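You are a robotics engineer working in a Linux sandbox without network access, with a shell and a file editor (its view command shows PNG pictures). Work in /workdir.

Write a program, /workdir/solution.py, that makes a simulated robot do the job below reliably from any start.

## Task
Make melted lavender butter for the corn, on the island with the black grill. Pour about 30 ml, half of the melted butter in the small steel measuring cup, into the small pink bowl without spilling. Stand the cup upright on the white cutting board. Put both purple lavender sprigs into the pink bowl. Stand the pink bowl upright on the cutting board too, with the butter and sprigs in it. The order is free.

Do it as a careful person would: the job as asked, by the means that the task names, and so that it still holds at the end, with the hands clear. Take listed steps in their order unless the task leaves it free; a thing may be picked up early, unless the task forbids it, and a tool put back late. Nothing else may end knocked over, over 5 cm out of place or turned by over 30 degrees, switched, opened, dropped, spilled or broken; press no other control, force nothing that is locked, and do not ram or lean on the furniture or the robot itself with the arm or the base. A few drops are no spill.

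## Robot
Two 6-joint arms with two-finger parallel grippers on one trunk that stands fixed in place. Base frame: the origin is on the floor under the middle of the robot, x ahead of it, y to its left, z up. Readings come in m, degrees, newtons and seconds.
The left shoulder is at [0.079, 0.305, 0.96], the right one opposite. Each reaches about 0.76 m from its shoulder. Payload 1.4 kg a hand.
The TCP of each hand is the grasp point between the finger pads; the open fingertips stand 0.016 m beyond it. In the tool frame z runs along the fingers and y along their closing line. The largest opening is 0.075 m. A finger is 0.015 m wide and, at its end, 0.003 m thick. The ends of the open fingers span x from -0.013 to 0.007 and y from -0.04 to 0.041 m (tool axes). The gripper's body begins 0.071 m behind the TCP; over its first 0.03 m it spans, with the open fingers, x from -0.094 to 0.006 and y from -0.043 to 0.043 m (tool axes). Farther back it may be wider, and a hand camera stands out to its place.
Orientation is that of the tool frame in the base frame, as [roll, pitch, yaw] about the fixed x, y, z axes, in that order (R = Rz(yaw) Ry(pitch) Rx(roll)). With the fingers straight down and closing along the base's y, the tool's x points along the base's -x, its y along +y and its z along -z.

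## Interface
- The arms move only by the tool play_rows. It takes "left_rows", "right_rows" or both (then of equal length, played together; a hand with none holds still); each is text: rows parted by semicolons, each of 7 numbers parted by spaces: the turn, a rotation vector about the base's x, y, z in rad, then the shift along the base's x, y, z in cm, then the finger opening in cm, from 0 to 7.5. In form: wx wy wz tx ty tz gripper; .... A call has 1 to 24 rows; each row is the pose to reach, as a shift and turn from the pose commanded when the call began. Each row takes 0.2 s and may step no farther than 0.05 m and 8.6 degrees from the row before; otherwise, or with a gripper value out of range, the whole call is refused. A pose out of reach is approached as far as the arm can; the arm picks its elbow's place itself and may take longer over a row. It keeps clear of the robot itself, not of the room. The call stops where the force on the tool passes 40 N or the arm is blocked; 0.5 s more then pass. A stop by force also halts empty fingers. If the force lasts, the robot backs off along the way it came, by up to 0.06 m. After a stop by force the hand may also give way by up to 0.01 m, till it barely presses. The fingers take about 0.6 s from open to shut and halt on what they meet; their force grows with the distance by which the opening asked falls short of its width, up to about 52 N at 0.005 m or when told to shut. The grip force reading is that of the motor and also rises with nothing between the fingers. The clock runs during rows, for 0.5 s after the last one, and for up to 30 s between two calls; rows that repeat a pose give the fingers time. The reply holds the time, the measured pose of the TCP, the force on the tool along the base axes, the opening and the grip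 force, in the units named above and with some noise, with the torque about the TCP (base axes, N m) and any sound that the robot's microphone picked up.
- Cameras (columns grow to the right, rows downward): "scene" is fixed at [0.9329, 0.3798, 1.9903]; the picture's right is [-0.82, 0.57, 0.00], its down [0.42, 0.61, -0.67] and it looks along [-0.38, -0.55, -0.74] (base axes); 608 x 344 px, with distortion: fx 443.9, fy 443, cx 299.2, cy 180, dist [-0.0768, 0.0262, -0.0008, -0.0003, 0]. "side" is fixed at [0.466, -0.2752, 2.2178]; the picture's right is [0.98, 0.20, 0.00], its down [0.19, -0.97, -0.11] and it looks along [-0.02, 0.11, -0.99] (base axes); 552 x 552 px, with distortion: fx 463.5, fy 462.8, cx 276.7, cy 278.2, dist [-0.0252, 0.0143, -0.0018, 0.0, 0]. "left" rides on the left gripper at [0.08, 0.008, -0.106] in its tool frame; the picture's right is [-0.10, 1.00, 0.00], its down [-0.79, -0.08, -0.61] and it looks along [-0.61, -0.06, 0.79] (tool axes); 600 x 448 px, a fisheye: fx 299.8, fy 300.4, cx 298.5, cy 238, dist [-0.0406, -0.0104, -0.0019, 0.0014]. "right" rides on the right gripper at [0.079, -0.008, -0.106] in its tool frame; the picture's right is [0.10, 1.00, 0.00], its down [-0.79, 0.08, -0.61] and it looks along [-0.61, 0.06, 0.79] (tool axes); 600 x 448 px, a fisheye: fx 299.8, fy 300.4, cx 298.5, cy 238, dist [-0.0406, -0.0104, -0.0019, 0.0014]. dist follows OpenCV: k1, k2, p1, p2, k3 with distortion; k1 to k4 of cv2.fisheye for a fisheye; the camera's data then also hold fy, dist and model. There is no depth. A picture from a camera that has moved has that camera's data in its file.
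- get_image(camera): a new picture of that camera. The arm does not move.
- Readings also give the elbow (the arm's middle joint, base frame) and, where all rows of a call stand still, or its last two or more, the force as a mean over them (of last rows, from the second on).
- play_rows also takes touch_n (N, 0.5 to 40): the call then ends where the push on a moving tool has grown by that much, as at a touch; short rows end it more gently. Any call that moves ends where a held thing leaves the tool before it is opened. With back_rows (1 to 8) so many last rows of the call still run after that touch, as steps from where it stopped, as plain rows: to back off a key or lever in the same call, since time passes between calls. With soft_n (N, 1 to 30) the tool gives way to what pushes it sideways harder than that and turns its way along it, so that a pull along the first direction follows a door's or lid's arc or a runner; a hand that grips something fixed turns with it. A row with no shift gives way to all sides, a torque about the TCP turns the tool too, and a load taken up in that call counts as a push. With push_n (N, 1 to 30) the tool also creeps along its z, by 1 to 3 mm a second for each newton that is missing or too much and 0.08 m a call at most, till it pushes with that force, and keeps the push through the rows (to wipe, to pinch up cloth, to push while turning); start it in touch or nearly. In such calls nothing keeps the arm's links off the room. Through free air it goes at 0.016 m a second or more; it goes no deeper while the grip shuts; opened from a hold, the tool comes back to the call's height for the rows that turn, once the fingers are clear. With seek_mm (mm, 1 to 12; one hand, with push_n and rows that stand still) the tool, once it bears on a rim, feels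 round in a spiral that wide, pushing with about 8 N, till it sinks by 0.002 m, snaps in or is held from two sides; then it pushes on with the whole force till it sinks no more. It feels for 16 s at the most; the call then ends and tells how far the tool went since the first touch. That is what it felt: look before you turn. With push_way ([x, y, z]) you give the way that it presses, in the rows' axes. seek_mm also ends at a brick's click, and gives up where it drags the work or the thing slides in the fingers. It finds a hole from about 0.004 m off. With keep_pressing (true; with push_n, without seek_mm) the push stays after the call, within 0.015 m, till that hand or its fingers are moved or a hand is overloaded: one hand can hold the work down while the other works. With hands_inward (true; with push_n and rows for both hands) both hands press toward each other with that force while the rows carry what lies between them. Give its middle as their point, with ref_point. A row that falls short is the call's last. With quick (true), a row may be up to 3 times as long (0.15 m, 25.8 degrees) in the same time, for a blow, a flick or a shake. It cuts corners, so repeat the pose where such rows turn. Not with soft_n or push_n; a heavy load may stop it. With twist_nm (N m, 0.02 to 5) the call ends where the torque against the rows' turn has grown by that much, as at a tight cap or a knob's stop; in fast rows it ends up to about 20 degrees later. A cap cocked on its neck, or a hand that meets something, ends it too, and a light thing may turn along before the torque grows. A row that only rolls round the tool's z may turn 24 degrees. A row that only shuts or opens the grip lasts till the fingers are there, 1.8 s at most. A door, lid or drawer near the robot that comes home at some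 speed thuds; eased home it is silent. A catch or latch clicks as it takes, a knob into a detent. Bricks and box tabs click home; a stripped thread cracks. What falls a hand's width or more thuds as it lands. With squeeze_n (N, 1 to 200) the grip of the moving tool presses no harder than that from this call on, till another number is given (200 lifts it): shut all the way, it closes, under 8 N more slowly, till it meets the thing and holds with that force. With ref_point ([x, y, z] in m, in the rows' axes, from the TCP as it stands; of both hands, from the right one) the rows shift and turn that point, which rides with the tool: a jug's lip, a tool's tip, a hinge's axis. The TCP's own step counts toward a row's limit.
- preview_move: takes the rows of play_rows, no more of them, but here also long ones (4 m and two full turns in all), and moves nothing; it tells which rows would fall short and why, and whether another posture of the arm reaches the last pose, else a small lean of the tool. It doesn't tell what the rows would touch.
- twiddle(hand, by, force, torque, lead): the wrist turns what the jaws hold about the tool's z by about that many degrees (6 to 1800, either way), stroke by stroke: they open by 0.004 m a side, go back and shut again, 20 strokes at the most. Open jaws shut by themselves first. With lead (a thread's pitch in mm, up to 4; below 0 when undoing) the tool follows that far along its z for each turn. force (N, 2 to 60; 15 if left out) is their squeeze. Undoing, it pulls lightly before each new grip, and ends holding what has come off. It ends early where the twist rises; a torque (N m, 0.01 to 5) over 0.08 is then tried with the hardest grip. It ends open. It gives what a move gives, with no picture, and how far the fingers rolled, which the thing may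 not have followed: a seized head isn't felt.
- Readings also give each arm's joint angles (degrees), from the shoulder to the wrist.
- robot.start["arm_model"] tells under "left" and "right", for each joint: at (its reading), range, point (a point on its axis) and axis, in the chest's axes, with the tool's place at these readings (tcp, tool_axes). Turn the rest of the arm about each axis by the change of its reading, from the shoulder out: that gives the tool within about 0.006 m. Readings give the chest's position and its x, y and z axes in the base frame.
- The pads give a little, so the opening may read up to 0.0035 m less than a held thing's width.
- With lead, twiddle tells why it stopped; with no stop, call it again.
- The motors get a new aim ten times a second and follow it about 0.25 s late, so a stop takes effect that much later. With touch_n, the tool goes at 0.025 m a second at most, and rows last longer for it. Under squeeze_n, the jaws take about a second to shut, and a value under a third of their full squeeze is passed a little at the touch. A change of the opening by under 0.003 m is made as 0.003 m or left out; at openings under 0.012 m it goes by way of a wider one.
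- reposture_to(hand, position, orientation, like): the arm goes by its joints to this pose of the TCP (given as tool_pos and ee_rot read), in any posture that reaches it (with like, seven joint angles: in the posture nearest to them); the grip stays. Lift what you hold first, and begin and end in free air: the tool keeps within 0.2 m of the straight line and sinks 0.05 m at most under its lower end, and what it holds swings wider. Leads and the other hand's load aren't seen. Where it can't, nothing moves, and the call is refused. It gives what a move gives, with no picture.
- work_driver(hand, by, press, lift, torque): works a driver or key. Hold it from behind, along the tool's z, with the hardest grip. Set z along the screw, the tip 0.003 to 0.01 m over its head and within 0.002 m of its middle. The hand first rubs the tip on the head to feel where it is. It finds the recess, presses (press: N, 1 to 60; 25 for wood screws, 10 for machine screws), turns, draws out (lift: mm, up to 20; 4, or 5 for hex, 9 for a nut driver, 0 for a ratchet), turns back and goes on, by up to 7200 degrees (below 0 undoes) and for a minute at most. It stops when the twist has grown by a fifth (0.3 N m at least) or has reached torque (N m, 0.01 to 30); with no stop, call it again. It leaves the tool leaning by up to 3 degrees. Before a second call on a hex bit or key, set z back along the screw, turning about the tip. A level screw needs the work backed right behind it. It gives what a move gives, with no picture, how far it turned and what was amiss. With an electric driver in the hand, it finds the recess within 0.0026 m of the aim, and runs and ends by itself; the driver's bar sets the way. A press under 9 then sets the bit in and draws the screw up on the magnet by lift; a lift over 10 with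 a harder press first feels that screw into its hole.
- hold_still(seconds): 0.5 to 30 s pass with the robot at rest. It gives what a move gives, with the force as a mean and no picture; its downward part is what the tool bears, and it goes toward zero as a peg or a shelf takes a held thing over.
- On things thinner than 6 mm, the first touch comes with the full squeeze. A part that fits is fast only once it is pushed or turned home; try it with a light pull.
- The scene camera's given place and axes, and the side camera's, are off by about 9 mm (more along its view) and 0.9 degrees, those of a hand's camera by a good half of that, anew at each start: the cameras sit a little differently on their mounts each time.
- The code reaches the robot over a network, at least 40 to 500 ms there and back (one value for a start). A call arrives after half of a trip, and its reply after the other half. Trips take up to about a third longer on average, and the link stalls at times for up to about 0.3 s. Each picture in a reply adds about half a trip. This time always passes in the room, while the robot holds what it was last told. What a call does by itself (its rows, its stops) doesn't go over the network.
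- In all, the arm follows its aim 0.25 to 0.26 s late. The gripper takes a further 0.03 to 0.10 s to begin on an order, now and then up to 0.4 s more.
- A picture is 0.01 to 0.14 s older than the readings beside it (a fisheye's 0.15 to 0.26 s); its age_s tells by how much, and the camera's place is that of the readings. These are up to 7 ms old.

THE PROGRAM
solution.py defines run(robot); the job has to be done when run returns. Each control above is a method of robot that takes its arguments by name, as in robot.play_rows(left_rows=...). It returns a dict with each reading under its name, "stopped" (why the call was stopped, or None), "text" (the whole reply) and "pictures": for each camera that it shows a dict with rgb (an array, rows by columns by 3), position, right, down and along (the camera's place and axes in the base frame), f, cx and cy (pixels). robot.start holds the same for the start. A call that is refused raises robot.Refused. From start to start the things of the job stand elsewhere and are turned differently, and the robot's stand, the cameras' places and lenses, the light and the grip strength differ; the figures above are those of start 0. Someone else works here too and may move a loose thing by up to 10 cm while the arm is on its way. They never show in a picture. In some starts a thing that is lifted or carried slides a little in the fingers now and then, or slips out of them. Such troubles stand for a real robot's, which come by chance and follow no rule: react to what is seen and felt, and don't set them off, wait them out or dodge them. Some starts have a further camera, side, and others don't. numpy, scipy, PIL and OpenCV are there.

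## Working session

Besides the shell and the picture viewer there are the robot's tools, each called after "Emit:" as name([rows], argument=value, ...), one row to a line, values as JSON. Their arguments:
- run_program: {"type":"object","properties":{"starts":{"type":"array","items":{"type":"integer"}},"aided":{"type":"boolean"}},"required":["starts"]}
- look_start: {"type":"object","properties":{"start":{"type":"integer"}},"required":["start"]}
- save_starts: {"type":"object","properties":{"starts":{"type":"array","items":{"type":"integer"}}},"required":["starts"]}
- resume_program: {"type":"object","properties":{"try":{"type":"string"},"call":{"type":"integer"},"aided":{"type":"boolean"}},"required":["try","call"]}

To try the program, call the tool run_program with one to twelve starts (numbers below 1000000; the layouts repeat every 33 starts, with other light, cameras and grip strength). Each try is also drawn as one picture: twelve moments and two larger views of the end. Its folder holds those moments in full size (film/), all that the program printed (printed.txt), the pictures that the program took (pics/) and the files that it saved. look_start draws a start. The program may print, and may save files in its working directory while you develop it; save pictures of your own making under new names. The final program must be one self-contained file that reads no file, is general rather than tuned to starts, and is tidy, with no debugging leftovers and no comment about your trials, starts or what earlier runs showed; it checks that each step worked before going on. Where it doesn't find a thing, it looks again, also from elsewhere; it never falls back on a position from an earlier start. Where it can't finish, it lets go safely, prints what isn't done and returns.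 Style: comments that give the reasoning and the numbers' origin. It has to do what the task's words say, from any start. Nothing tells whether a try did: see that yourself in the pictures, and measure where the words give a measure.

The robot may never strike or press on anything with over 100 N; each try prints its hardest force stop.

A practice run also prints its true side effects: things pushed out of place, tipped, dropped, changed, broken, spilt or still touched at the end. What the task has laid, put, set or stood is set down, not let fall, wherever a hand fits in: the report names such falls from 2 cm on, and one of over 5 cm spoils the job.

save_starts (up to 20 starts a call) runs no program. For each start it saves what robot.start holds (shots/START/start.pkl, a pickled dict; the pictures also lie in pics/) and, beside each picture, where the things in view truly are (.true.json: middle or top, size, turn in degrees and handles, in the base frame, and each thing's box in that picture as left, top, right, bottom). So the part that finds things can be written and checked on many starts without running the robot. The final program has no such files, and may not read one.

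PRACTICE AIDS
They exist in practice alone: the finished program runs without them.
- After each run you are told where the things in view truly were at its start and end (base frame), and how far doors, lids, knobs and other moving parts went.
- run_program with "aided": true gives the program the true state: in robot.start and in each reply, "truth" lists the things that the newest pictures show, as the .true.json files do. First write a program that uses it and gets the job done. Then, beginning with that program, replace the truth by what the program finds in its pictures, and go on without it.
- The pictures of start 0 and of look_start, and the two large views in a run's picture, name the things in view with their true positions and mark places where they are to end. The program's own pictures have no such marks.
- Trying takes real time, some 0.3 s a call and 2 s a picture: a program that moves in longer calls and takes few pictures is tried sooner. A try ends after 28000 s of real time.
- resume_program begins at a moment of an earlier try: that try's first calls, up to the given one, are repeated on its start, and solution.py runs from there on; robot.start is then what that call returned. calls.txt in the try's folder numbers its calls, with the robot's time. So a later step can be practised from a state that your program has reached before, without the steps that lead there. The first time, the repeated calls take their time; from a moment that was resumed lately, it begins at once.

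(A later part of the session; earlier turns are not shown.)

```bash
cd /workdir; cat src/p6_job.py
```

```text
# ---------------------------------------------------------------------------------------------
# Keeping track of where things are.
# ---------------------------------------------------------------------------------------------
MOVED = 0.012       # looks from different postures agree to about 4 mm; more than this is a move


def first_glance(robot, world):
    """Rough places (to 3 cm) from the fixed cameras, which say where the hand has to look."""
    pictures = robot.start["pictures"]
    for _ in range(3):
        views, bowl = [], None
        for name in ("side", "scene"):
            if name in pictures:
                view = View(pictures[name])
                if (found := bowl_from_afar(view)) is not None:
                    views.append(view)
                    bowl = found
        if views:
            # The island lies across the robot's front, and the grill stands square on it.
            near, far = (0.7, bowl[1], 0), (0.3, 0.5)
            world.board = find_board(views, near, far, np.arange(-90, 90, 5), 0.01)
            world.grill = find_grill(views, near, far, np.arange(-30, 31, 10), 0.01, (0.02, 0.11))
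        if world.board is not None and world.grill is not None:
            world.at["bowl"] = shift(*bowl[:2], TOP)
            for view in views:
                if (cup := CUP_RIM.search(view, np.r_[bowl[:2], TOP], 0.5, 0)) is not None:
                    world.at["cup"] = shift(*cup)
            return
        pictures = {name: robot.get_image(camera=name)["pictures"][name]
                    for name in ("side", "scene") if name in pictures}
    raise Trouble("the fixed cameras do not show bowl, board and grill")


def bowl_from_afar(view):
    # The island may end anywhere, so its colour is taken piece by piece, and then by the bowl.
    for y in (0, -0.45, 0.45):
        balance([view], cells((0.6, y), 0.25, 0.01, TOP))
        if (bowl := BOWL_RIM.search(view, np.array([0.55, y, TOP]), 0.4, 0)) is not None:
            balance([view], cells(bowl, (0.12, 0.35), 0.01, TOP))
            if BOWL_RIM.find(view, bowl, 0.05, 0.02, 0.3) is not None:
                return bowl
    return None


def surround(place, radius, height):
    """Points round a place, at a height above the worktop, for a view to take in."""
    return ring(radius, 0, 8) + [*place[:2], TOP + height]


class Scout:
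    """Looks for things with the hand's camera and keeps the world up to date."""

    def __init__(self, eye):
        self.eye, self.arm, self.world = eye, eye.arm, eye.arm.world
        self.cup_sightings = []     # views of the cup as it stands now, and its foot in each
        self.handle_known = False

    def tour(self, wanted, distances, count=1, anew=False):
        """Views of some points from so many postures: the nearest one first, unless anew."""
        candidates = self.eye.viewpoints(wanted, distances)
        if anew:
            candidates = candidates[:4]
        views = []
        for q in spread_out(candidates, self.arm.q, min(count, len(candidates))):
            self.arm.go(q)
            views.append(self.eye.look())
        return views

    def survey(self):
        """Calibrates the camera on the arm, and then finds everything precisely."""
        world = self.world
        for radius in (0.2, 0.25, 0.3):
            if "cup" in world.at:
                break
            bowl = world.at["bowl"][:3, 3]
            for view in self.tour(surround(bowl, radius, 0), (0.3, 0.55), 2):
                if (cup := CUP_RIM.find(view, bowl, 0.5, 0.03, 0.25)) is not None:
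                    world.at["cup"] = shift(*cup[:2], TOP)
        if "cup" not in world.at:
            raise Trouble("the cup was not found")
        for _ in range(4):
            views = self.tour(np.r_[surround(world.at["bowl"][:2, 3], 0.09, BOWL_HEIGHT),
                                    surround(world.at["cup"][:2, 3], 0.06, CUP_HEIGHT)],
                              (0.22, 0.42), 7)
            if len(views) > 3 and self.calibrate(views):
                break
        else:
            raise Trouble("the hand's views do not agree with each other")
        # The arm will work all along the board's near side: see what stands at its two ends.
        corners = apply(board_pose(world.board), np.c_[
            np.transpose(grid((-1, 1), (-1, 1))) * BOARD_HALF, np.zeros(4)])
        for _ in range(3):
            for corner in corners[np.argsort(corners[:, 0])[:2]]:
                views += self.tour(np.r_[surround(corner, 0.13, 0), surround(corner, 0.1, 0.12)],
                                   (0.3, 0.55), 2)
            self.find_fixtures(views)
            if len(world.posts) == 2:
                break
        world.unsure = False
        for view in views:
            self.spot(CUP, view, passing=True)
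            self.spot(BOWL, view, passing=True)
        self.note_sprigs(self.loose_sprigs(views, world.at["bowl"][:3, 3], 0.35))

    def calibrate(self, views):
        """Tells whether the views could be made to agree; they can't if a thing was moved."""
        eye, world = self.eye, self.world
        middle = (world.at["bowl"] + world.at["cup"])[:2, 3] / 2
        eye.white = balance(views, cells(middle, (0.14, 0.25), 0.01, TOP))
        expected = views[0].project(apply(inverse(eye.mount), fingertips(OPEN)))
        tips, board = find_fingertips(views, expected), None
        # At first the camera is up to 6 degrees and 3 cm off, so the rims are looked for loosely.
        for slack, needed in ((0.032, 0.15), (0.008, 0.35)):
            sightings = [(view, vessel.rim, foot) for vessel in (BOWL, CUP) for view in views
                         if (foot := vessel.rim.find(view, world.at[vessel.name][:3, 3], 0.15,
                                                     slack, needed)) is not None]
            sightings = [(view, rim, apply(inverse(view.pose), [foot + [0, 0, rim.height]])[0])
                         for view, rim, foot in sightings]
            if len(sightings) < len(views):
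                return False
            if slack < 0.01:
                board = find_board(views, world.board, 0.1, np.arange(-7, 8), 0.004)
            agree = eye.calibrate(views, tips, sightings, board) < 1
        for vessel in (BOWL, CUP):
            places = [on_level(view, apply(view.pose, [middle])[0], TOP + rim.height)[:2]
                      for view, rim, middle in sightings if rim is vessel.rim]
            if len(places) < 3:
                agree = False
            elif np.percentile(length(places - np.median(places, 0)), 85) < MOVED:
                world.at[vessel.name] = shift(*np.median(places, 0), TOP)
            else:
                world.at[vessel.name], agree = shift(*places[-1], TOP), False
        debug('calib', agree, self.arm.offsets, eye.seat, tips is not None, len(sightings))
        return agree

    def find_fixtures(self, views):
        world = self.world
        self.find_board_again(views)
        world.edge = find_edge(views, world.at["bowl"][:2, 3])
        grill = find_grill(views, world.grill, 0.13, np.arange(-14, 15, 2), 0.004, (0,))
        world.grill = world.grill if grill is None else grill
        # The grill hides things behind it, and corn is as yellow as the mug.
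        points = cells(world.board, 0.45, 0.008, TOP)
        points = points[inside_grill(points, world.grill) < -0.1]
        world.posts = [post for look in (JAR, MUG)
                       if (post := find_post(views, points, look)) is not None]

    def find_board_again(self, views):
        world = self.world
        board = find_board(views, world.board, 0.12, np.arange(-8, 9), 0.004)
        world.board = world.board if board is None else board

    def spot(self, vessel, view, within=0.13, passing=False):
        """Notes where a view shows a vessel; gives the place of its foot as measured, or None.

        A view in passing is not aimed at the vessel, and only counts if it shows a clear move.
        """
        world, rim = self.world, vessel.rim
        if vessel.name not in world.at:
            return None
        last, top = world.at[vessel.name], np.array([0, 0, rim.height])
        # A cup in the hand hides much of the bowl's rim.
        needed = 0.35 if self.arm.load is None else 0.25
        foot = rim.find(view, last[:3, 3], within, 0.004, needed)
        if foot is None and not passing:
            foot = rim.find(view, last[:3, 3], within, 0.012, needed)
        if foot is None:
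            return None
        # What it stands on tells the rim's height to 4 mm, as the arm sags; its size in the
        # picture, which is good to 0.6 pixels, tells that better from close by.
        ray = view.pose[:3, 3] - foot - top
        steep, spread = ray[2] / length(ray), 0.6 * length(ray)**2 / (rim.radius * view.focal[0])
        level = np.average([foot[2], world.footing(foot)], weights=[0.004**2, (spread * steep)**2])
        place, yaw = on_level(view, foot + top, level + rim.height) - top, heading(last[:2, 0])
        # The flatter the view, the less well it tells the place.
        moved = length((place - last[:3, 3])[:2]) * max(steep, 0.1) > MOVED
        if vessel is CUP:
            if moved:
                self.cup_sightings, self.handle_known = [], False
            self.cup_sightings.append((view, foot))
            handle, clear = find_handle(self.cup_sightings)
            # After a dozen views, more of them would not make it any clearer.
            if clear or len(self.cup_sightings) > 12:
                yaw, self.handle_known = handle, True
        place = place if moved or not passing else last[:3, 3]
        world.at[vessel.name] = shift(*place) @ turn("z", yaw)
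        return foot

    def search(self, where, radius, height):
        """Views of where a thing is thought to be: from close by, then wider and from elsewhere."""
        yield from self.tour(surround(where()[:2, 3], radius + 0.02, height), (0.18, 0.3))
        for more in (0.02, 0.08, 0.12, 0.12, 0.18, 0.18):
            yield from self.tour(surround(where()[:2, 3], radius + more, height),
                                 (0.2 + more, 0.32 + 1.3 * more), anew=True)

    def locate(self, vessel):
        """Looks till it has seen the vessel, and knows which way the cup's handle points."""
        for view in self.search(lambda: self.world.at[vessel.name], 0.09, vessel.rim.height):
            self.spot(BOWL if vessel is CUP else CUP, view, passing=True)
            if self.spot(vessel, view, 0.2) is not None and (vessel is BOWL or self.handle_known):
                return
        raise Trouble(f"the {vessel.name} was not found")

    def loose_sprigs(self, views, near, within):
        """Rating and pose of the sprigs that lie outside the bowl, the clearest first."""
        world, found = self.world, []
        for view in views:
            for rating, pose in find_sprigs(view, near, within):
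                middle, camera = pose[:3, 3], view.pose[:3, 3]
                # The glossy grill mirrors them.
                if (inside_grill(middle, world.grill) < 0
                        and not BOWL_RIM.lets_see(middle, camera, world.at["bowl"][:3, 3])):
                    pose[:3, 3] = on_level(view, middle, world.footing(middle) + 0.004)
                    found.append((rating, pose))
        return distinct(found)

    def note_sprigs(self, found):
        self.world.sprigs = [pose for _, pose in found[:2]]

    def spot_sprigs(self, view, within):
        """Notes where a view shows the loose sprigs; tells whether the first was among them."""
        sprigs, marks = self.world.sprigs, SPRIG_BALLS[:, :3]
        found = [pose for _, pose in self.loose_sprigs([view], sprigs[0][:3, 3], within)]
        pairs = sorted((length(apply(new, marks) - apply(old, marks)).mean(), i, j)
                       for i, old in enumerate(sprigs) for j, new in enumerate(found))
        matched = {}
        for _, i, j in pairs:
            if i not in matched and j not in matched.values():
                matched[i], sprigs[i] = j, found[j]
        return 0 in matched

    def sweep(self, count, needed=0.0):
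        """Looks everywhere till it has seen so many loose sprigs; tells whether it has."""
        world, found = self.world, []
        # The arm works in a strip along the island's edge, so that is where sprigs can lie.
        for x, y in zip(*grid((0.1, 0.28), (0.25, 0.05, -0.15))):
            place = np.array([world.edge + x, world.board[1] + y])
            views = self.tour(surround(place, 0.12, 0), (0.25, 0.42), 2)
            found = distinct(found + [sprig for sprig in self.loose_sprigs(views, place, 0.3)
                                      if sprig[0] > needed])
            if len(found) >= count:
                break
        self.note_sprigs(found)
        return len(found) >= count

    def locate_sprig(self):
        """Looks for the first loose sprig, and failing that for any; tells whether it saw one."""
        if self.world.sprigs:
            for view in self.search(lambda: self.world.sprigs[0], 0.06, 0):
                self.spot(BOWL, view, passing=True)
                if self.spot_sprigs(view, 0.2):
                    return True
        return self.sweep(1)

    def into_bowl(self, count):
        """Up to so many views down into the bowl, with the place of its foot in each."""
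        bowl = self.world.at["bowl"][:3, 3]
        candidates = self.eye.viewpoints(surround(bowl, 0.09, BOWL_HEIGHT), (0.14, 0.26))
        cameras = (tool_pose(self.arm.side, candidates) @ self.eye.mount)[:, None, :3, 3]
        floor = BOWL_RIM.lets_see(bowl + ring(0.04, 0.01, 12), cameras, bowl).mean(1)
        candidates = candidates[floor >= min(floor.max(initial=0), 0.9)]
        for q in spread_out(candidates, self.arm.q, min(count, len(candidates))):
            self.arm.go(q)
            view = self.eye.look()
            if (foot := self.spot(BOWL, view)) is not None:
                yield view, foot


# ---------------------------------------------------------------------------------------------
# Measuring the pour.
# ---------------------------------------------------------------------------------------------
WANTED = 30.0           # ml
TRICKLE = 1.0           # ml that still run out after the last look, while the cup tips back
# Tilt of the cup, and the ml that have run out by then: from its shape and the 60 ml in it.
OUTFLOW = np.array([(46.7, 0), (50, 8.2), (54, 17), (58, 24.7), (62, 31.4), (66, 37.3),
                    (70, 42.5), (80, 52.8), (93, 60)])


def butter_in_bowl(view, foot):
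    """The ml in the bowl; None if the view does not tell."""
    radius = pool_radius(view, foot)
    return None if radius is None else np.interp(radius, POOL[:, 0], POOL[:, 2])


class Gauge:
    """Tells how much has been poured, from both the cup's tilt and the pool's size.

    The tilt alone is off by some degrees, since the fill and the cup's seat in the fingers
    differ; the pool alone is off by some ml. So each look narrows down the tilt's error.
< truncated lines 292-462 >
...)[:3, 2:].T.ravel(), arm.width)
        self.release()
        arm.rise(vessel.hover)

    def release(self):
        """Opens the fingers, and notes that a vessel that was in them is now under them."""
        arm = self.arm
        if self.held is not None:
            pose = arm.pose @ arm.load.pose
            self.world.at[self.held[0].name] = (shift(*pose[:2, 3], self.world.footing(pose[:3, 3]))
                                                @ turn("z", heading(pose[:2, 0])))
            if self.held[0] is CUP:
                self.scout.cup_sightings = []
        opening = 0.016 if self.held is None else STRADDLE
        self.held = arm.load = None
        arm.grip(max(opening, arm.opening))

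    def place_worth(self, vessel, load, keep_free=None):
        return board_places(self.arm, vessel, load, keep_free)[0].max(initial=-1)

    def stand_on_board(self, keep_free=None):
        arm, vessel = self.arm, self.held[0]
        worth, places = board_places(arm, vessel, arm.load, keep_free)
        if worth.max(initial=-1) < -0.02:
            raise Trouble(f"there is no place on the board for the {vessel.name}")
        # Of the good places, take one that needs little carrying and turning.
        now = arm.pose @ arm.load.pose
        way = length((places - now)[:, :2, 3]) + 0.002 * angle_between(places, now)
        best = np.argmax(worth - 0.004 * way)
        debug('place', vessel.name, worth[best], places[best][:2, 3], inside_board(places[best][:3, 3], self.world.board))
        self.stand(places[best])
        self.scout.locate(vessel)

    def bowl_grasp(self):
        def dislike(around):
            # A sprig that lies against the wall would come between it and the inner finger.
            return sum(0.006 * (np.abs(wrap(2 * (around - yaw))) < 50) for yaw in self.laid)

        return best_grasp(self.arm, BOWL, lambda load, _: self.place_worth(BOWL, load), dislike)

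    def bowl_spots(self):
        """Where on the board the bowl will be best stood, so that the cup can leave it room."""
        if self.on_board(BOWL):
            return None
        cup = self.world.at.pop("cup")
        try:
            worth, places = board_places(self.arm, BOWL, BOWL.load(self.bowl_grasp()))
            return np.unique(places[worth > worth.max(initial=-1) - 0.004, :2, 3].round(3), axis=0)
        except Trouble:
            return None
        finally:
            self.world.at["cup"] = cup

    def move_bowl(self):
        self.take(BOWL, self.bowl_grasp)
        self.stand_on_board()

    def move_cup(self):
        spots = self.bowl_spots()
        self.take(CUP, lambda: best_grasp(self.arm, CUP,
                                          lambda load, _: self.place_worth(CUP, load, spots),
                                          np.zeros_like))
        self.stand_on_board(spots)

    # -- pouring -----------------------------------------------------------------------------
    def pour(self):
        spots = self.bowl_spots()

        def worth_of(load, needed):
            worth = best_pour(self.eye, load)[0]
            return worth if worth < needed else min(worth, self.place_worth(CUP, load, spots))

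        self.take(CUP, lambda: best_grasp(self.arm, CUP, worth_of, np.zeros_like))
        # Above the bowl's rim, the cup is safe wherever someone may have put the bowl.
        self.arm.rise(BOWL_HEIGHT + 0.015 - CARRY)
        self.meter(*self.aim_cup())
        self.stand_on_board(spots)
        # From above the pool's edge is less sharp, so this only catches a pour that fell short.
        for view, foot in self.scout.into_bowl(2):
            if (pool := butter_in_bowl(view, foot)) is not None:
                debug('poured', self.poured, pool)
                self.poured = self.poured if pool > 0.7 * WANTED else pool
                break
        if self.poured < 0.8 * WANTED:
            raise Trouble("too little butter is in the bowl")

    def aim_cup(self):
        """Brings the lip over the bowl as it stands now; gives the pour's spout and heading."""
        arm = self.arm
        for _ in range(4):
            bowl = self.world.at["bowl"]
            worth, spout, towards = best_pour(self.eye, arm.load)
            debug('pour', worth, spout, towards)
            if worth < -0.015:
                raise Trouble("the cup cannot be tipped over the bowl as it is held")
            # If the cup hides the rim, it looks again tipped a little further and from higher up.
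            aims = (shift(z=np.array([0, 0, 0.03, 0.06]))
                    @ pouring_pose(bowl, spout, towards, TILTS[0] + np.array([0, 9, 0, 0])))
            for aim in aims[arm.room(arm.solve(aims @ inverse(arm.load.pose)), load=arm.load) > 0]:
                self.carry(aim)
                if self.scout.spot(BOWL, self.eye.look()) is not None:
                    break
            else:
                self.lost.add(BOWL)
                raise Trouble("the bowl is not under the cup")
            debug('aim', (self.world.at["bowl"] - bowl)[:3, 3])
            if length((self.world.at["bowl"] - bowl)[:2, 3]) < MOVED:
                return spout, towards
        raise Trouble("the bowl does not stay in its place")

    def watch_pool(self, bowl):
        """The ml in the bowl, if they can be seen; it has to be still at that pose."""
        for _ in range(2):
            view = self.eye.look()
            foot = self.scout.spot(BOWL, view)
            if foot is not None and length(foot[:2] - bowl[:2, 3]) < 2 * MOVED:
                return butter_in_bowl(view, foot)
        self.lost.add(BOWL)
        raise Trouble("the bowl is no longer under the cup")

    def meter(self, spout, towards):
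        """Tips the cup step by step till as much has run out as should."""
        arm, bowl = self.arm, self.world.at["bowl"]
        gauge, tilt, full = Gauge(self.poured), TILTS[0], 0

        def tip(to, pace):
            nonlocal tilt
            cups = pouring_pose(bowl, spout, towards, np.linspace(tilt, to, 12))
            path = arm.solve(cups @ inverse(arm.load.pose))
            tilt = to
            arm.follow(path + np.linspace(1, 0, 12)[:, None] * (arm.q - path[0]), pace)

        try:
            to = OUTFLOW[0, 0] - 5
            # Whatever the tilt says, two looks that show more than enough end the pour.
            while self.poured < WANTED - TRICKLE - 0.7 and full < 2 and to <= TILTS[-1]:
                tip(to, (0.005, 1.5))
                arm.wait(2)     # the butter runs on for about so long
                if (pool := self.watch_pool(bowl)) is not None:
                    gauge.note(tilt, pool)
                    full += pool > WANTED + 1
                self.poured, to = gauge.poured(tilt), gauge.next_tilt(tilt)
                debug('meter', round(tilt, 1), round(float(np.degrees(np.arccos((arm.pose @ arm.load.pose)[2, 2]))), 1), 'pool', pool, 'poured', self.poured, 'e', np.average(gauge.errors, weights=gauge.belief), (self.world.at['bowl'] - bowl)[:3, 3], arm.width)
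        finally:
            self.poured = max(gauge.poured(tilt), WANTED * (full > 1))
            if arm.width > EMPTY:
                tip(TILTS[0], (0.01, 3.5))
        # Let the last drop fall while the lip is still over the bowl.
        arm.wait(2)

    # -- sprigs ------------------------------------------------------------------------------
    def sprig_plan(self):
        """Puts first a sprig that can be taken; gives the grasp, and the pull if it is a rake."""
        sprigs = self.world.sprigs
        for _ in sprigs:
            if (plan := best_sprig_grasp(self.eye, sprigs[0], sprigs[1:])) is not None:
                return plan[1], None
            sprigs.reverse()
        return best_rake(self.eye, sprigs[0])

    def come_over_sprig(self):
        """Brings the fingers over a sprig as it lies now; gives the plan, or None if there is none."""
        arm, world, scout = self.arm, self.world, self.scout
        for _ in range(TRIES):
            if not world.sprigs and not scout.locate_sprig():
                return None
            grasp, pull = self.sprig_plan()
            planned = world.sprigs[0]
            hover = arm.solve(over_sprig(arm, planned @ grasp))
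            arm.opening = SPRIG_OPENING if pull is None else 0
            arm.go(hover)
            view = self.eye.look()
            scout.spot(BOWL, view, passing=True)
            if not scout.spot_sprigs(view, 0.13):
                debug('not seen from hover')
                if not scout.locate_sprig():
                    return None
                arm.go(hover)
            sprig = world.sprigs[0]
            room = sprig_room(self.eye, sprig, grasp, arm.opening)[0]
            debug('hover sprig', (inverse(planned) @ sprig)[:3, 3], angle_between(planned, sprig), room, 'along skew pitch lean', np.r_[1000 * apply(grasp, [(0, 0, 0.016)])[0, 0], wrap(2 * heading(grasp[:2, 1]) - 180) / 2, -np.degrees(np.arcsin(grasp[2, :2]))].round(), pull)
            if length((sprig - planned)[:2, 3]) > 2 * MOVED or room <= 0:
                continue
            # From low down the fingers hide part of it, so that look only counts for a move.
            arm.slide(over_sprig(arm, sprig @ grasp, 0.35), 0.01, 1, STEADY)
            scout.spot_sprigs(self.eye.look(), 0.13)
            debug('low look sprig', world.sprigs[0] is not sprig, (inverse(sprig) @ world.sprigs[0])[:3, 3], angle_between(sprig, world.sprigs[0]))
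            if length((world.sprigs[0] - sprig)[:2, 3]) < MOVED:
                world.sprigs[0] = sprig
                return grasp, pull
            arm.rise(0.05)
        raise Trouble("the sprig does not stay in its place")

    def move_sprig(self):
        arm, world = self.arm, self.world
        if (plan := self.come_over_sprig()) is None:
            # One that slipped out of the fingers may have fallen into the bowl.
            if not self.bowl_shows(len(self.laid) + 1):
                raise Trouble("no loose sprig was found")
            self.laid.append(0)
            return
        (grasp, pull), sprig = plan, world.sprigs[0]
        tool = sprig @ grasp
        arm.slide(shift(z=0.014) @ tool, 0.0015)
        if not arm.press(tool[2, 3] - 0.012):
            raise Trouble("the fingers do not meet the worktop")
        debug('pressed', (inverse(sprig) @ arm.pose @ inverse(grasp))[:3, 3])
        if pull is not None:
            steps = np.outer(sprig[:3, :3] @ pull, np.linspace(0, 1, 15)[1:])
            arm.play(np.eye(4), shift(*steps), push_n=3, push_way=[0, 0, -1])
            debug('raked', (inverse(sprig) @ arm.pose @ inverse(grasp))[:3, 3])
            arm.rise(SPRIG_HOVER)
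            world.sprigs[0] = sprig @ shift(*pull)
            self.scout.locate_sprig()
            debug('now at', (inverse(sprig) @ world.sprigs[0])[:3, 3], angle_between(sprig, world.sprigs[0]))
            return
        # A leaning hand rests on one fingertip, which lifts as it closes: so press in between.
        arm.grip(0.013)
        arm.press(tool[2, 3] - 0.012)
        # Under 8 N the fingers shut slowly, and do not ride up over the thin stem.
        arm.grip(0, 6)
        debug('width', arm.width)
        arm.load = held_sprig(grasp)
        arm.check_load()
        arm.rise(SPRIG_HOVER)
        self.lay_sprig()
        self.check_sprigs()

    def lay_sprig(self):
        arm, world = self.arm, self.world
        for count in range(TRIES):
            room, tool = best_release(arm, arm.load.pose, self.laid)
            if room < 0:
                raise Trouble("the hand does not get into the bowl")
            tool = inverse(world.at["bowl"]) @ tool
            # The sprig is just over the rim at 35 mm above where it is let go.
            if self.approach(BOWL, shift(z=0.055) @ tool, shift(z=0.035) @ tool, count > 1):
                break
        else:
            raise Trouble("the bowl does not stay in its place")
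        debug('release', room, arm.width)
        arm.slide(world.at["bowl"] @ shift(z=0.03) @ tool)
        arm.slide(world.at["bowl"] @ tool, tries=2)
        self.laid.append(heading((arm.pose @ arm.load.pose)[:2, 0]))
        world.sprigs.pop(0)
        self.release()
        arm.rise(0.06)

    # -- checking and recovering -------------------------------------------------------------
    def bowl_shows(self, count):
        return any(sprigs_in_bowl(*sighting) >= count for sighting in self.scout.into_bowl(3))

    def check_sprigs(self):
        # One sprig may hide the other, so it counts as missing only if it is clearly seen outside.
        count = len(self.laid)
        if count and not self.bowl_shows(count) and self.scout.sweep(3 - count, 0.42):
            self.laid.pop()
            raise Trouble("a sprig lies outside the bowl")

    def inspect(self):
        """Looks at everything once more; what is amiss then counts as not done."""
        world, scout = self.world, self.scout
        middle = (world.at["bowl"] + world.at["cup"])[:2, 3] / 2
        scout.find_board_again(scout.tour(surround(middle, 0.2, 0), (0.3, 0.55), 2))
        scout.locate(CUP)
        scout.locate(BOWL)
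        self.check_sprigs()
        debug('inspect', world.board, {k: (v[:3, 3], inside_board(v[:3, 3], world.board).round(3)) for k, v in world.at.items()})

    def attempt(self, action, *arguments):
        """Does one thing of a recovery, whose other things have to follow in any case."""
        try:
            action(*arguments)
        except self.troubles as trouble:
            print(f"While recovering: {trouble}.")
            debug('TROUBLE in recovery', trouble)

    def recover(self):
        """Stands down what the hand still holds, takes the hand up, and looks what has moved."""
        arm = self.arm
        lost, self.lost = self.lost, set()
        if self.held is not None:
            vessel, origin = self.held
            lost.add(vessel)
            # A vessel goes back if it has only just been lifted, or is to be taken again:
            # at its old place the hand is known to get at it.
            back = (length((arm.pose @ arm.load.pose - origin)[:2, 3]) < 0.03
                    or vessel is CUP and self.pour in self.left_to_do())
            ways = (lambda: self.stand(origin), self.stand_on_board)
            for way in ways if back else ways[::-1]:
                if self.held is not None and arm.width > EMPTY:
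                    self.attempt(way)
        if arm.load is not None and arm.width > EMPTY:
            self.attempt(arm.press, TOP)
        self.attempt(self.release)
        self.attempt(arm.rise, max(TOP + 0.13 - arm.pose[2, 3], 0.02))
        for vessel in lost:
            self.attempt(self.scout.locate, vessel)


def run(robot):
    job = Job(robot)
    try:
        job.prepare()
    except job.troubles as trouble:
        print(f"Cannot begin: {trouble}.")
    else:
        job.work()
    for name in job.left_to_do().values():
        print(f"Not done: {name}.")
```

```bash
cd /workdir; sed -n 288,466p src/p6_job.py
```

```text
    """Tells how much has been poured, from both the cup's tilt and the pool's size.

    The tilt alone is off by some degrees, since the fill and the cup's seat in the fingers
    differ; the pool alone is off by some ml. So each look narrows down the tilt's error.
    """

    def __init__(self, before):
        self.before, self.errors = before, np.arange(-20, 20.1, 0.25)
        self.belief = self.likelihood(self.errors / 3)

    @staticmethod
    def likelihood(misses):
        """Student's t, which allows for a wrong reading now and then."""
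        return (1 + misses**2 / 4)**-2.5

    def amounts(self, tilt):
        return np.maximum(np.interp(tilt + self.errors, *OUTFLOW.T), self.before)

    def note(self, tilt, pool):
        # Since the last look the cup may have crept in the fingers, or even slid.
        self.belief = gaussian_filter1d(self.belief, 1) + 0.002 * self.belief.mean()
        spread = 1 + 0.05 * self.amounts(tilt)
        self.belief *= self.likelihood((self.amounts(tilt) - pool) / spread) / spread

    def poured(self, tilt):
        return np.average(self.amounts(tilt), weights=self.belief)

    def next_tilt(self, tilt):
        """Up to 2.5 degrees on, which let out some 5 ml."""
        tilts = tilt + np.linspace(0.6, 2.5, 20)
        return np.interp(WANTED - TRICKLE, [self.poured(more) for more in tilts], tilts)


# ---------------------------------------------------------------------------------------------
# The job.
# ---------------------------------------------------------------------------------------------
TRIES = 5


class Job:
    def __init__(self, robot):
        self.robot, self.world = robot, World()
        self.troubles = (Trouble, robot.Refused)
        self.poured = 0.0
        self.laid = []      # the headings of the sprigs in the bowl
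        self.held = None    # the vessel in the hand, and where it stood
        self.lost = set()   # vessels that are not where they were thought to be

    def prepare(self):
        robot, world = self.robot, self.world
        first_glance(robot, world)
        names = ("left", "right") if world.board[1] > 0 else ("right", "left")
        self.arm, idle = (Arm(robot, name, world) for name in names)
        # The robot keeps its hands a quarter of a metre apart, so a near idle arm swings aside.
        if length(idle.pose[:2, 3] - world.at["bowl"][:2, 3]) < 0.55:
            idle.follow(np.linspace(idle.q, np.r_[-85, idle.q[1:]], 20))
        self.eye = Eye(robot, self.arm)
        self.scout = Scout(self.eye)
        self.scout.survey()
        debug('world', world.board, world.grill, world.posts, {k: (v[:3, 3], heading(v[:2, 0])) for k, v in world.at.items()}, [(v[:3, 3], heading(v[:2, 0])) for v in world.sprigs])

    def on_board(self, vessel):
        pose = self.world.at.get(vessel.name)
        return pose is not None and inside_board(pose[:3, 3], self.world.board) > vessel.foot

    def left_to_do(self):
        """The steps that are not done yet, with their names, in the order that suits them."""
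        ready = not self.world.unsure
        steps = ((self.pour, "pour the butter", self.poured > 0.8 * WANTED),
                 (self.move_cup, "stand the cup on the board", ready and self.on_board(CUP)),
                 (self.move_sprig, "put the sprigs into the bowl", len(self.laid) > 1),
                 (self.move_bowl, "stand the bowl on the board", ready and self.on_board(BOWL)))
        return {step: name for step, name, done in steps if not done}

    def work(self):
        failures, inspected = Counter(), False
        for _ in range(6 * TRIES):
            names = self.left_to_do()
            steps = [step for step in names if failures[step] < TRIES]
            if inspected and not steps:
                return
            # The pour comes first, since sprigs would hide the pool. Any other step that failed
            # twice waits for the rest, which may clear its way.
            step = min(steps, key=lambda s: failures[s] // 2 * (s != self.pour),
                       default=self.inspect)
            inspected = not steps
            debug('STEP', step.__name__)
            try:
                step()
            except self.troubles as trouble:
                print(f"Could not {names.get(step, 'check the result')} yet: {trouble}.")
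                debug('TROUBLE', trouble)
                failures[step] += 1
                self.recover()

    # -- vessels -----------------------------------------------------------------------------
    def stays(self, vessel, pose):
        now = self.world.at[vessel.name]
        return length((now - pose)[:2, 3]) < MOVED and angle_between(now, pose) < 15

    def approach(self, vessel, high, low, trust):
        """Brings the tool to a high and then a low pose over a vessel, and looks at each.

        Tells whether the vessel stayed in its place. The poses are in its frame. With trust,
        the low look need not show it: from some sides the hand hides it.
        """
        arm, world, scout = self.arm, self.world, self.scout
        planned = world.at[vessel.name]
        arm.go(arm.solve(planned @ high))
        view = self.eye.look()
        scout.spot(BOWL if vessel is CUP else CUP, view, passing=True)
        if scout.spot(vessel, view) is None:
            debug('not seen from hover')
            scout.locate(vessel)
            arm.go(arm.solve(planned @ high))
        debug('hover', vessel.name, (world.at[vessel.name] - planned)[:3, 3], angle_between(world.at[vessel.name], planned))
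        if not self.stays(vessel, planned):
            return False
        planned = world.at[vessel.name]
        arm.slide(planned @ low, 0.003, 3, STEADY)
        seen = scout.spot(vessel, self.eye.look()) is not None
        debug('low look', vessel.name, seen, (world.at[vessel.name] - planned)[:3, 3], angle_between(world.at[vessel.name], planned))
        if (seen or trust) and self.stays(vessel, planned):
            return True
        arm.rise(0.03)
        return False

    def come_over(self, vessel, choose):
        """Brings the open fingers over a vessel as it stands now; gives the chosen grasp."""
        for count in range(TRIES):
            if vessel is CUP and not self.scout.handle_known:
                self.scout.locate(CUP)
            grasp = choose()
            self.arm.opening = STRADDLE
            # The fingertips are just over the rim at 35 mm above the grasp.
            high, low = vessel.above(grasp, vessel.hover), vessel.above(grasp, 0.035)
            if (self.approach(vessel, high, low, count > 1)
                    and grasp_room(self.arm, vessel, grasp) > 0):
                debug('grasp', heading(grasp[:2, 3]), grasp_room(self.arm, vessel, grasp))
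                return grasp
        raise Trouble(f"the {vessel.name} does not stay in its place")

    def take(self, vessel, choose):
        arm, world = self.arm, self.world
        grasp = self.come_over(vessel, choose)
        pose = world.at[vessel.name]
        arm.slide(pose @ vessel.above(grasp, 0.03))
        arm.slide(pose @ grasp, tries=2)
        debug('at grasp', (inverse(pose @ grasp) @ arm.pose)[:3, 3])
        if length((arm.pose - pose @ grasp)[:3, 3]) > 0.008:
            raise Trouble(f"the fingers do not get down on the {vessel.name}'s wall")
        arm.grip(0)
        debug('width', arm.width)
        if not EMPTY < arm.width < 0.011:
            raise Trouble(f"the fingers did not close on the {vessel.name}'s wall")
        self.held, arm.load = (vessel, world.at.pop(vessel.name)), vessel.load(grasp)
        arm.slide(shift(z=CARRY) @ pose @ inverse(arm.load.pose), 0.004, 5)
        debug('lifted', (inverse(pose) @ arm.pose @ arm.load.pose)[:3, 2:].T.ravel(), arm.width)

    def carry(self, goal):
        arm = self.arm
        arm.follow(arm.way_with_vessel(goal), STEADY)
        arm.slide(goal @ inverse(arm.load.pose), 0.004)

    def stand(self, place):
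        """Stands the held vessel at a place, lets go of it and takes the hand away."""
        arm, vessel = self.arm, self.held[0]
        tool = place @ inverse(arm.load.pose)
        if arm.room(arm.solve(tool), load=arm.load, load_touches=("top",)) < -0.004:
            raise Trouble(f"there is no room to stand the {vessel.name}")
        self.carry(shift(z=CARRY) @ place)
        arm.slide(shift(z=0.012) @ tool, 0.003, 2)
        if not arm.press(tool[2, 3] - 0.025):
            raise Trouble(f"nothing bears the {vessel.name}")
        debug('stood', (inverse(place) @ arm.pose @ arm.load.pose)[:3, 2:].T.ravel(), arm.width)
        self.release()
        arm.rise(vessel.hover)

    def release(self):
```

```bash
cd /workdir; cat src/p3_arm.py
```

```text
# ---------------------------------------------------------------------------------------------
# Moving one arm. Poses and joint angles here are the true ones, as far as they are known:
# the readings plus the joint offsets that the survey finds.
# ---------------------------------------------------------------------------------------------
SAFE = 0.010                # the gap that ways keep: the soft joints trail by up to 7 mm
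FREE = (0.040, 7.5)         # the longest step and turn of one row (0.2 s) with nothing to spill
STEADY = (0.018, 4.0)       # ... with a vessel, whose butter should not slosh
CREEP = (0.005, 2.0)        # ... for the last centimetres
OPEN, EMPTY = 0.075, 0.0012
# Degrees by which friction holds each joint behind its aim, in the sense in which it last moved.
FRICTION = np.array([0.22, 0.38, 0.28, 0.28, 0.42, 0.32])


class Load:
    """A held thing: its pose in the tool's frame and the balls that wrap it."""

    def __init__(self, pose, balls):
        self.pose, self.balls = pose, balls


class Arm:
    def __init__(self, robot, name, world):
        self.robot, self.name, self.world = robot, name, world
        self.side = 1 if name == "right" else -1
        self.offsets = np.zeros(6)
        self.random = np.random.default_rng(0)
        self.note(robot.start)
        self.sense = np.zeros(6)        # in which each joint last moved, from -1 to 1
        self.opening = min(self.width, OPEN)
        self.load = None

    def note(self, reply):
        angles = Rotation.from_euler("xyz", reply[self.name + "_ee_rot"], degrees=True)
        self.read_pose = make_pose(angles.as_matrix(), reply[self.name + "_tool_pos"])
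        self.read_q = np.delete(reply[self.name + "_joint angles"], 2)
        self.width = reply[self.name + "_width"]
        self.reply = reply

    @property
    def q(self):
        return self.read_q + self.offsets

    @property
    def pose(self):
        return tool_pose(self.side, self.q)

    def solve(self, poses):
        return joint_angles(self.side, poses)

    # -- what is in reach and clear ----------------------------------------------------------
    def reach_left(self, q):
        """Degrees to the nearest end of a joint's range; the elbow is not to stretch out."""
        read = q - self.offsets
        left = np.minimum(read - LOWEST, HIGHEST - read).min(-1)
        return np.nan_to_num(np.minimum(left, (q[..., 2] - 18) / 2), nan=-90)

    def room(self, q, opening=None, load=None, tips_touch=(), load_touches=()):
        """The least gap (m) between the arm, with its load, and anything else, at each q.

        A degree left in a joint's range counts as 4 mm, about what it moves the tool.
        """
        opening = self.opening if opening is None else opening
        room = np.array(0.004 * self.reach_left(q))
        some = room > 0
        if not some.any():
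            return room
        centres, radii = arm_balls(self.side, q[some], opening)
        tips = self.world.distance(centres[:, :TIP_BALLS], tips_touch) - radii[:TIP_BALLS]
        rest = self.world.distance(centres[:, TIP_BALLS:]) - radii[TIP_BALLS:]
        gaps = [room[some], tips.min(1) + 0.004, rest.min(1)]
        # The hand also has to stay off the arm's own column, and well off the other arm.
        for side, radius in ((self.side, 0.09), (-self.side, 0.16)):
            apart = length(centres[:, :-2, :2] - shoulder(side)[:2]) - radii[:-2]
            gaps.append(apart.min(1) - radius)
        if load is not None:
            held = load.pose if load.pose.ndim == 2 else load.pose[some]
            points = apply(tool_pose(self.side, q[some]) @ held, load.balls[:, :3])
            gaps.append((self.world.distance(points, load_touches) - load.balls[:, 3]).min(1))
        room[some] = np.min(gaps, 0)
        return room

    def find_way(self, start, goal, to_q, spread, weights, load_touches=()):
        """A clear path of joint angles between two states, which to_q turns into joint angles.

        It is straight if that is clear, else the shortest by one or two of some random points.
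        """
        def room(states):
            return self.room(to_q(states), load=self.load, load_touches=load_touches)

        ends = room(np.array([start, goal]))
        shares = np.linspace(0, 1, 13)

        def clear(a, b, gap_a, gap_b):
            # Near an end that is itself close to something, that closeness is allowed.
            legs = a[..., None, :] + shares[:, None] * (b - a)[..., None, :]
            needed = np.minimum(gap_a + 0.04 * shares, gap_b + 0.04 * (1 - shares)) - 0.003
            return (room(legs) >= np.minimum(needed, 1.5 * SAFE)).all(-1)

        def confirmed(*points):
            states = np.concatenate([np.linspace(a, b, 40) for a, b in zip(points, points[1:])])
            return to_q(states) if room(states).min() >= min(ends.min() - 0.004, SAFE) else None

        if clear(start, goal, *ends) and (path := confirmed(start, goal)) is not None:
            return path
        for scale in (1, 1, 2, 2, 3, 4):
            vias = (start + self.random.uniform(-0.1, 1.1, (400, 1)) * (goal - start)
                    + self.random.normal(0, scale, (400, 6)) * spread)
            vias = vias[room(vias) > 1.5 * SAFE]
            first, last = vias[clear(start, vias, ends[0], 1)], vias[clear(vias, goal, 1, ends[1])]
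            pairs = [(a, b) for a in first[:60] for b in last[:60]]
            pairs.sort(key=lambda p: length(np.diff([start, *p, goal], axis=0) * weights).sum())
            for a, b in pairs[:150]:
                if clear(a, b, 1, 1) and (path := confirmed(start, a, b, goal)) is not None:
                    return path
        raise Trouble("no clear way for the arm")

    def way_to(self, goal):
        # The weights say how far each joint moves the hand.
        return self.find_way(self.q, goal, lambda q: q, np.array([6, 7, 10, 10, 10, 10]),
                             np.array([1, 1, 0.8, 0.5, 0.4, 0.25]))

    def way_with_vessel(self, goal):
        """A way that brings the held vessel to a pose, tilted no more than at its two ends."""
        def state(pose):
            """x, y, z, the turn about the upright and the tilt as a rotation vector."""
            axis = np.cross([0, 0, 1], pose[:3, 2])
            tilt = axis / max(length(axis), 1e-9) * np.arccos(np.clip(pose[2, 2], -1, 1))
            yaw = heading(Rotation.from_rotvec(-tilt).apply(pose[:3, 0]))
            return np.r_[pose[:3, 3], yaw, np.degrees(tilt[:2])]

        def to_q(states):
            tilts = np.radians(states[..., 4:]).reshape(-1, 2)
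            tilts = Rotation.from_rotvec(np.c_[tilts, np.zeros(len(tilts))]).as_matrix()
            poses = shift(states[..., 0], states[..., 1], states[..., 2]) @ turn("z", states[..., 3])
            poses[..., :3, :3] = tilts.reshape(poses.shape[:-2] + (3, 3)) @ poses[..., :3, :3]
            return self.solve(poses @ inverse(self.load.pose))

        start, end = state(self.pose @ self.load.pose), state(goal)
        # Turn the way round that the wrist's roll allows: it is what mostly makes this turn.
        roll = self.solve(goal @ inverse(self.load.pose))[5] - self.q[5]
        end[3] = start[3] - self.side * roll + wrap(end[3] - start[3] + self.side * roll)
        return self.find_way(start, end, to_q, np.array([0.025, 0.025, 0.02, 12, 0, 0]),
                             np.array([1, 1, 2, 0.001, 0, 0]))

    # -- moving ------------------------------------------------------------------------------
    def play(self, start, poses, **options):
        """Plays rows that lead from the pose start through these poses."""
        rows = [[*Rotation.from_matrix(pose[:3, :3] @ start[:3, :3].T).as_rotvec(),
                 *100 * (pose[:3, 3] - start[:3, 3]), 100 * self.opening] for pose in poses]
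        text = "; ".join(" ".join(f"{value:.4f}" for value in row) for row in rows)
        reply = self.robot.play_rows(**{self.name + "_rows": text}, **options)
        self.note(reply)
        if reply["stopped"]:
            raise Trouble(f"the arm was stopped: {reply['stopped']}")
        if any("out of reach" in key for key in reply):
            raise Trouble("a pose was out of the arm's reach")
        self.check_load()

    def check_load(self):
        # Empty fingers read under 0.8 mm; the thinnest hold, on the cup's wall, reads 2 mm.
        if self.load is not None and self.width < EMPTY:
            raise Trouble("the fingers hold nothing")

    def follow(self, path, pace=FREE):
        """Goes along a path of joint angles that begins at the present ones, easing in and out.

        Rows count from the last command, so whatever lead that has for a load's sag is kept.
        """
        path = np.asarray(path) - self.offsets
        if not np.isfinite(path).all():
            raise Trouble("a way leads out of the arm's reach")
        senses = [self.sense]
        for step in np.diff(path, axis=0):
            senses.append(np.clip(senses[-1] + step / 0.3, -1, 1))
        path, self.sense = path + FRICTION * senses, senses[-1]
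        poses = tool_pose(self.side, path)
        steps = np.maximum(length(np.diff(poses[:, :3, 3], axis=0)) / pace[0],
                           angle_between(poses[:-1], poses[1:]) / pace[1])
        done, start = np.r_[0, np.cumsum(steps + 1e-6)], poses[0]
        # A call has 24 rows at the most, and easing takes up to a third of them.
        calls = int(np.ceil(done[-1] / 16))
        for begin in np.arange(calls) * done[-1] / calls:
            count = int(np.ceil(1.45 * done[-1] / calls))
            speeds = np.minimum(np.sin(np.pi * (np.arange(count) + 0.5) / count), 0.6)
            marks = begin + np.cumsum(speeds) / speeds.sum() * done[-1] / calls
            rows = tool_pose(self.side, np.stack([np.interp(marks, done, q) for q in path.T], -1))
            self.play(start, rows)
            start = rows[-1]

    def go(self, goal):
        """Goes to the joint angles goal through free air."""
        self.follow(self.way_to(goal))

    def slide(self, goal, within=0.002, tries=4, pace=CREEP):
        """Moves the tool straight to a pose, and goes on while friction or sag leave it short."""
        for _ in range(tries):
            # A turn counts by what it moves a vessel's far side, 6 cm away.
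            if max(length((goal - self.pose)[:3, 3]), angle_between(goal, self.pose) / 1000) < within:
                return
            self.follow(self.solve(blend(self.pose, goal, np.linspace(0, 1, 12))), pace)

    def rise(self, height):
        """Goes straight up, or up and back along the fingers, as far as the arm reaches."""
        up, back = grid(height * np.array([1, 0.75, 0.5, 0.25]), (0, 0.02, 0.04))
        goals = shift(z=up) @ self.pose @ shift(z=-back)
        room = self.room(self.solve(goals), load=self.load, load_touches=("top",))
        best = np.argmax(np.minimum(room, SAFE) + 0.1 * up - 0.02 * back)
        if self.reach_left(self.solve(goals[best])) > 1:
            self.slide(goals[best], 0.008, 2, STEADY)

    def stay(self, rows, **options):
        self.play(np.eye(4), [np.eye(4)] * rows, **options)

    def press(self, lowest):
        """Sinks with a light push till the tool rests on something, or is below lowest."""
        while (height := self.pose[2, 3]) > lowest:
            # Through free air, four such rows sink by about 18 mm.
            self.stay(4, push_n=3, push_way=[0, 0, -1])
            if height - self.pose[2, 3] < 0.004:
                return True
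        return False

    def grip(self, opening, squeeze=200):
        self.opening = opening
        self.stay(3, squeeze_n=squeeze)

    def wait(self, seconds):
        self.note(self.robot.hold_still(seconds=seconds))
        self.check_load()
```

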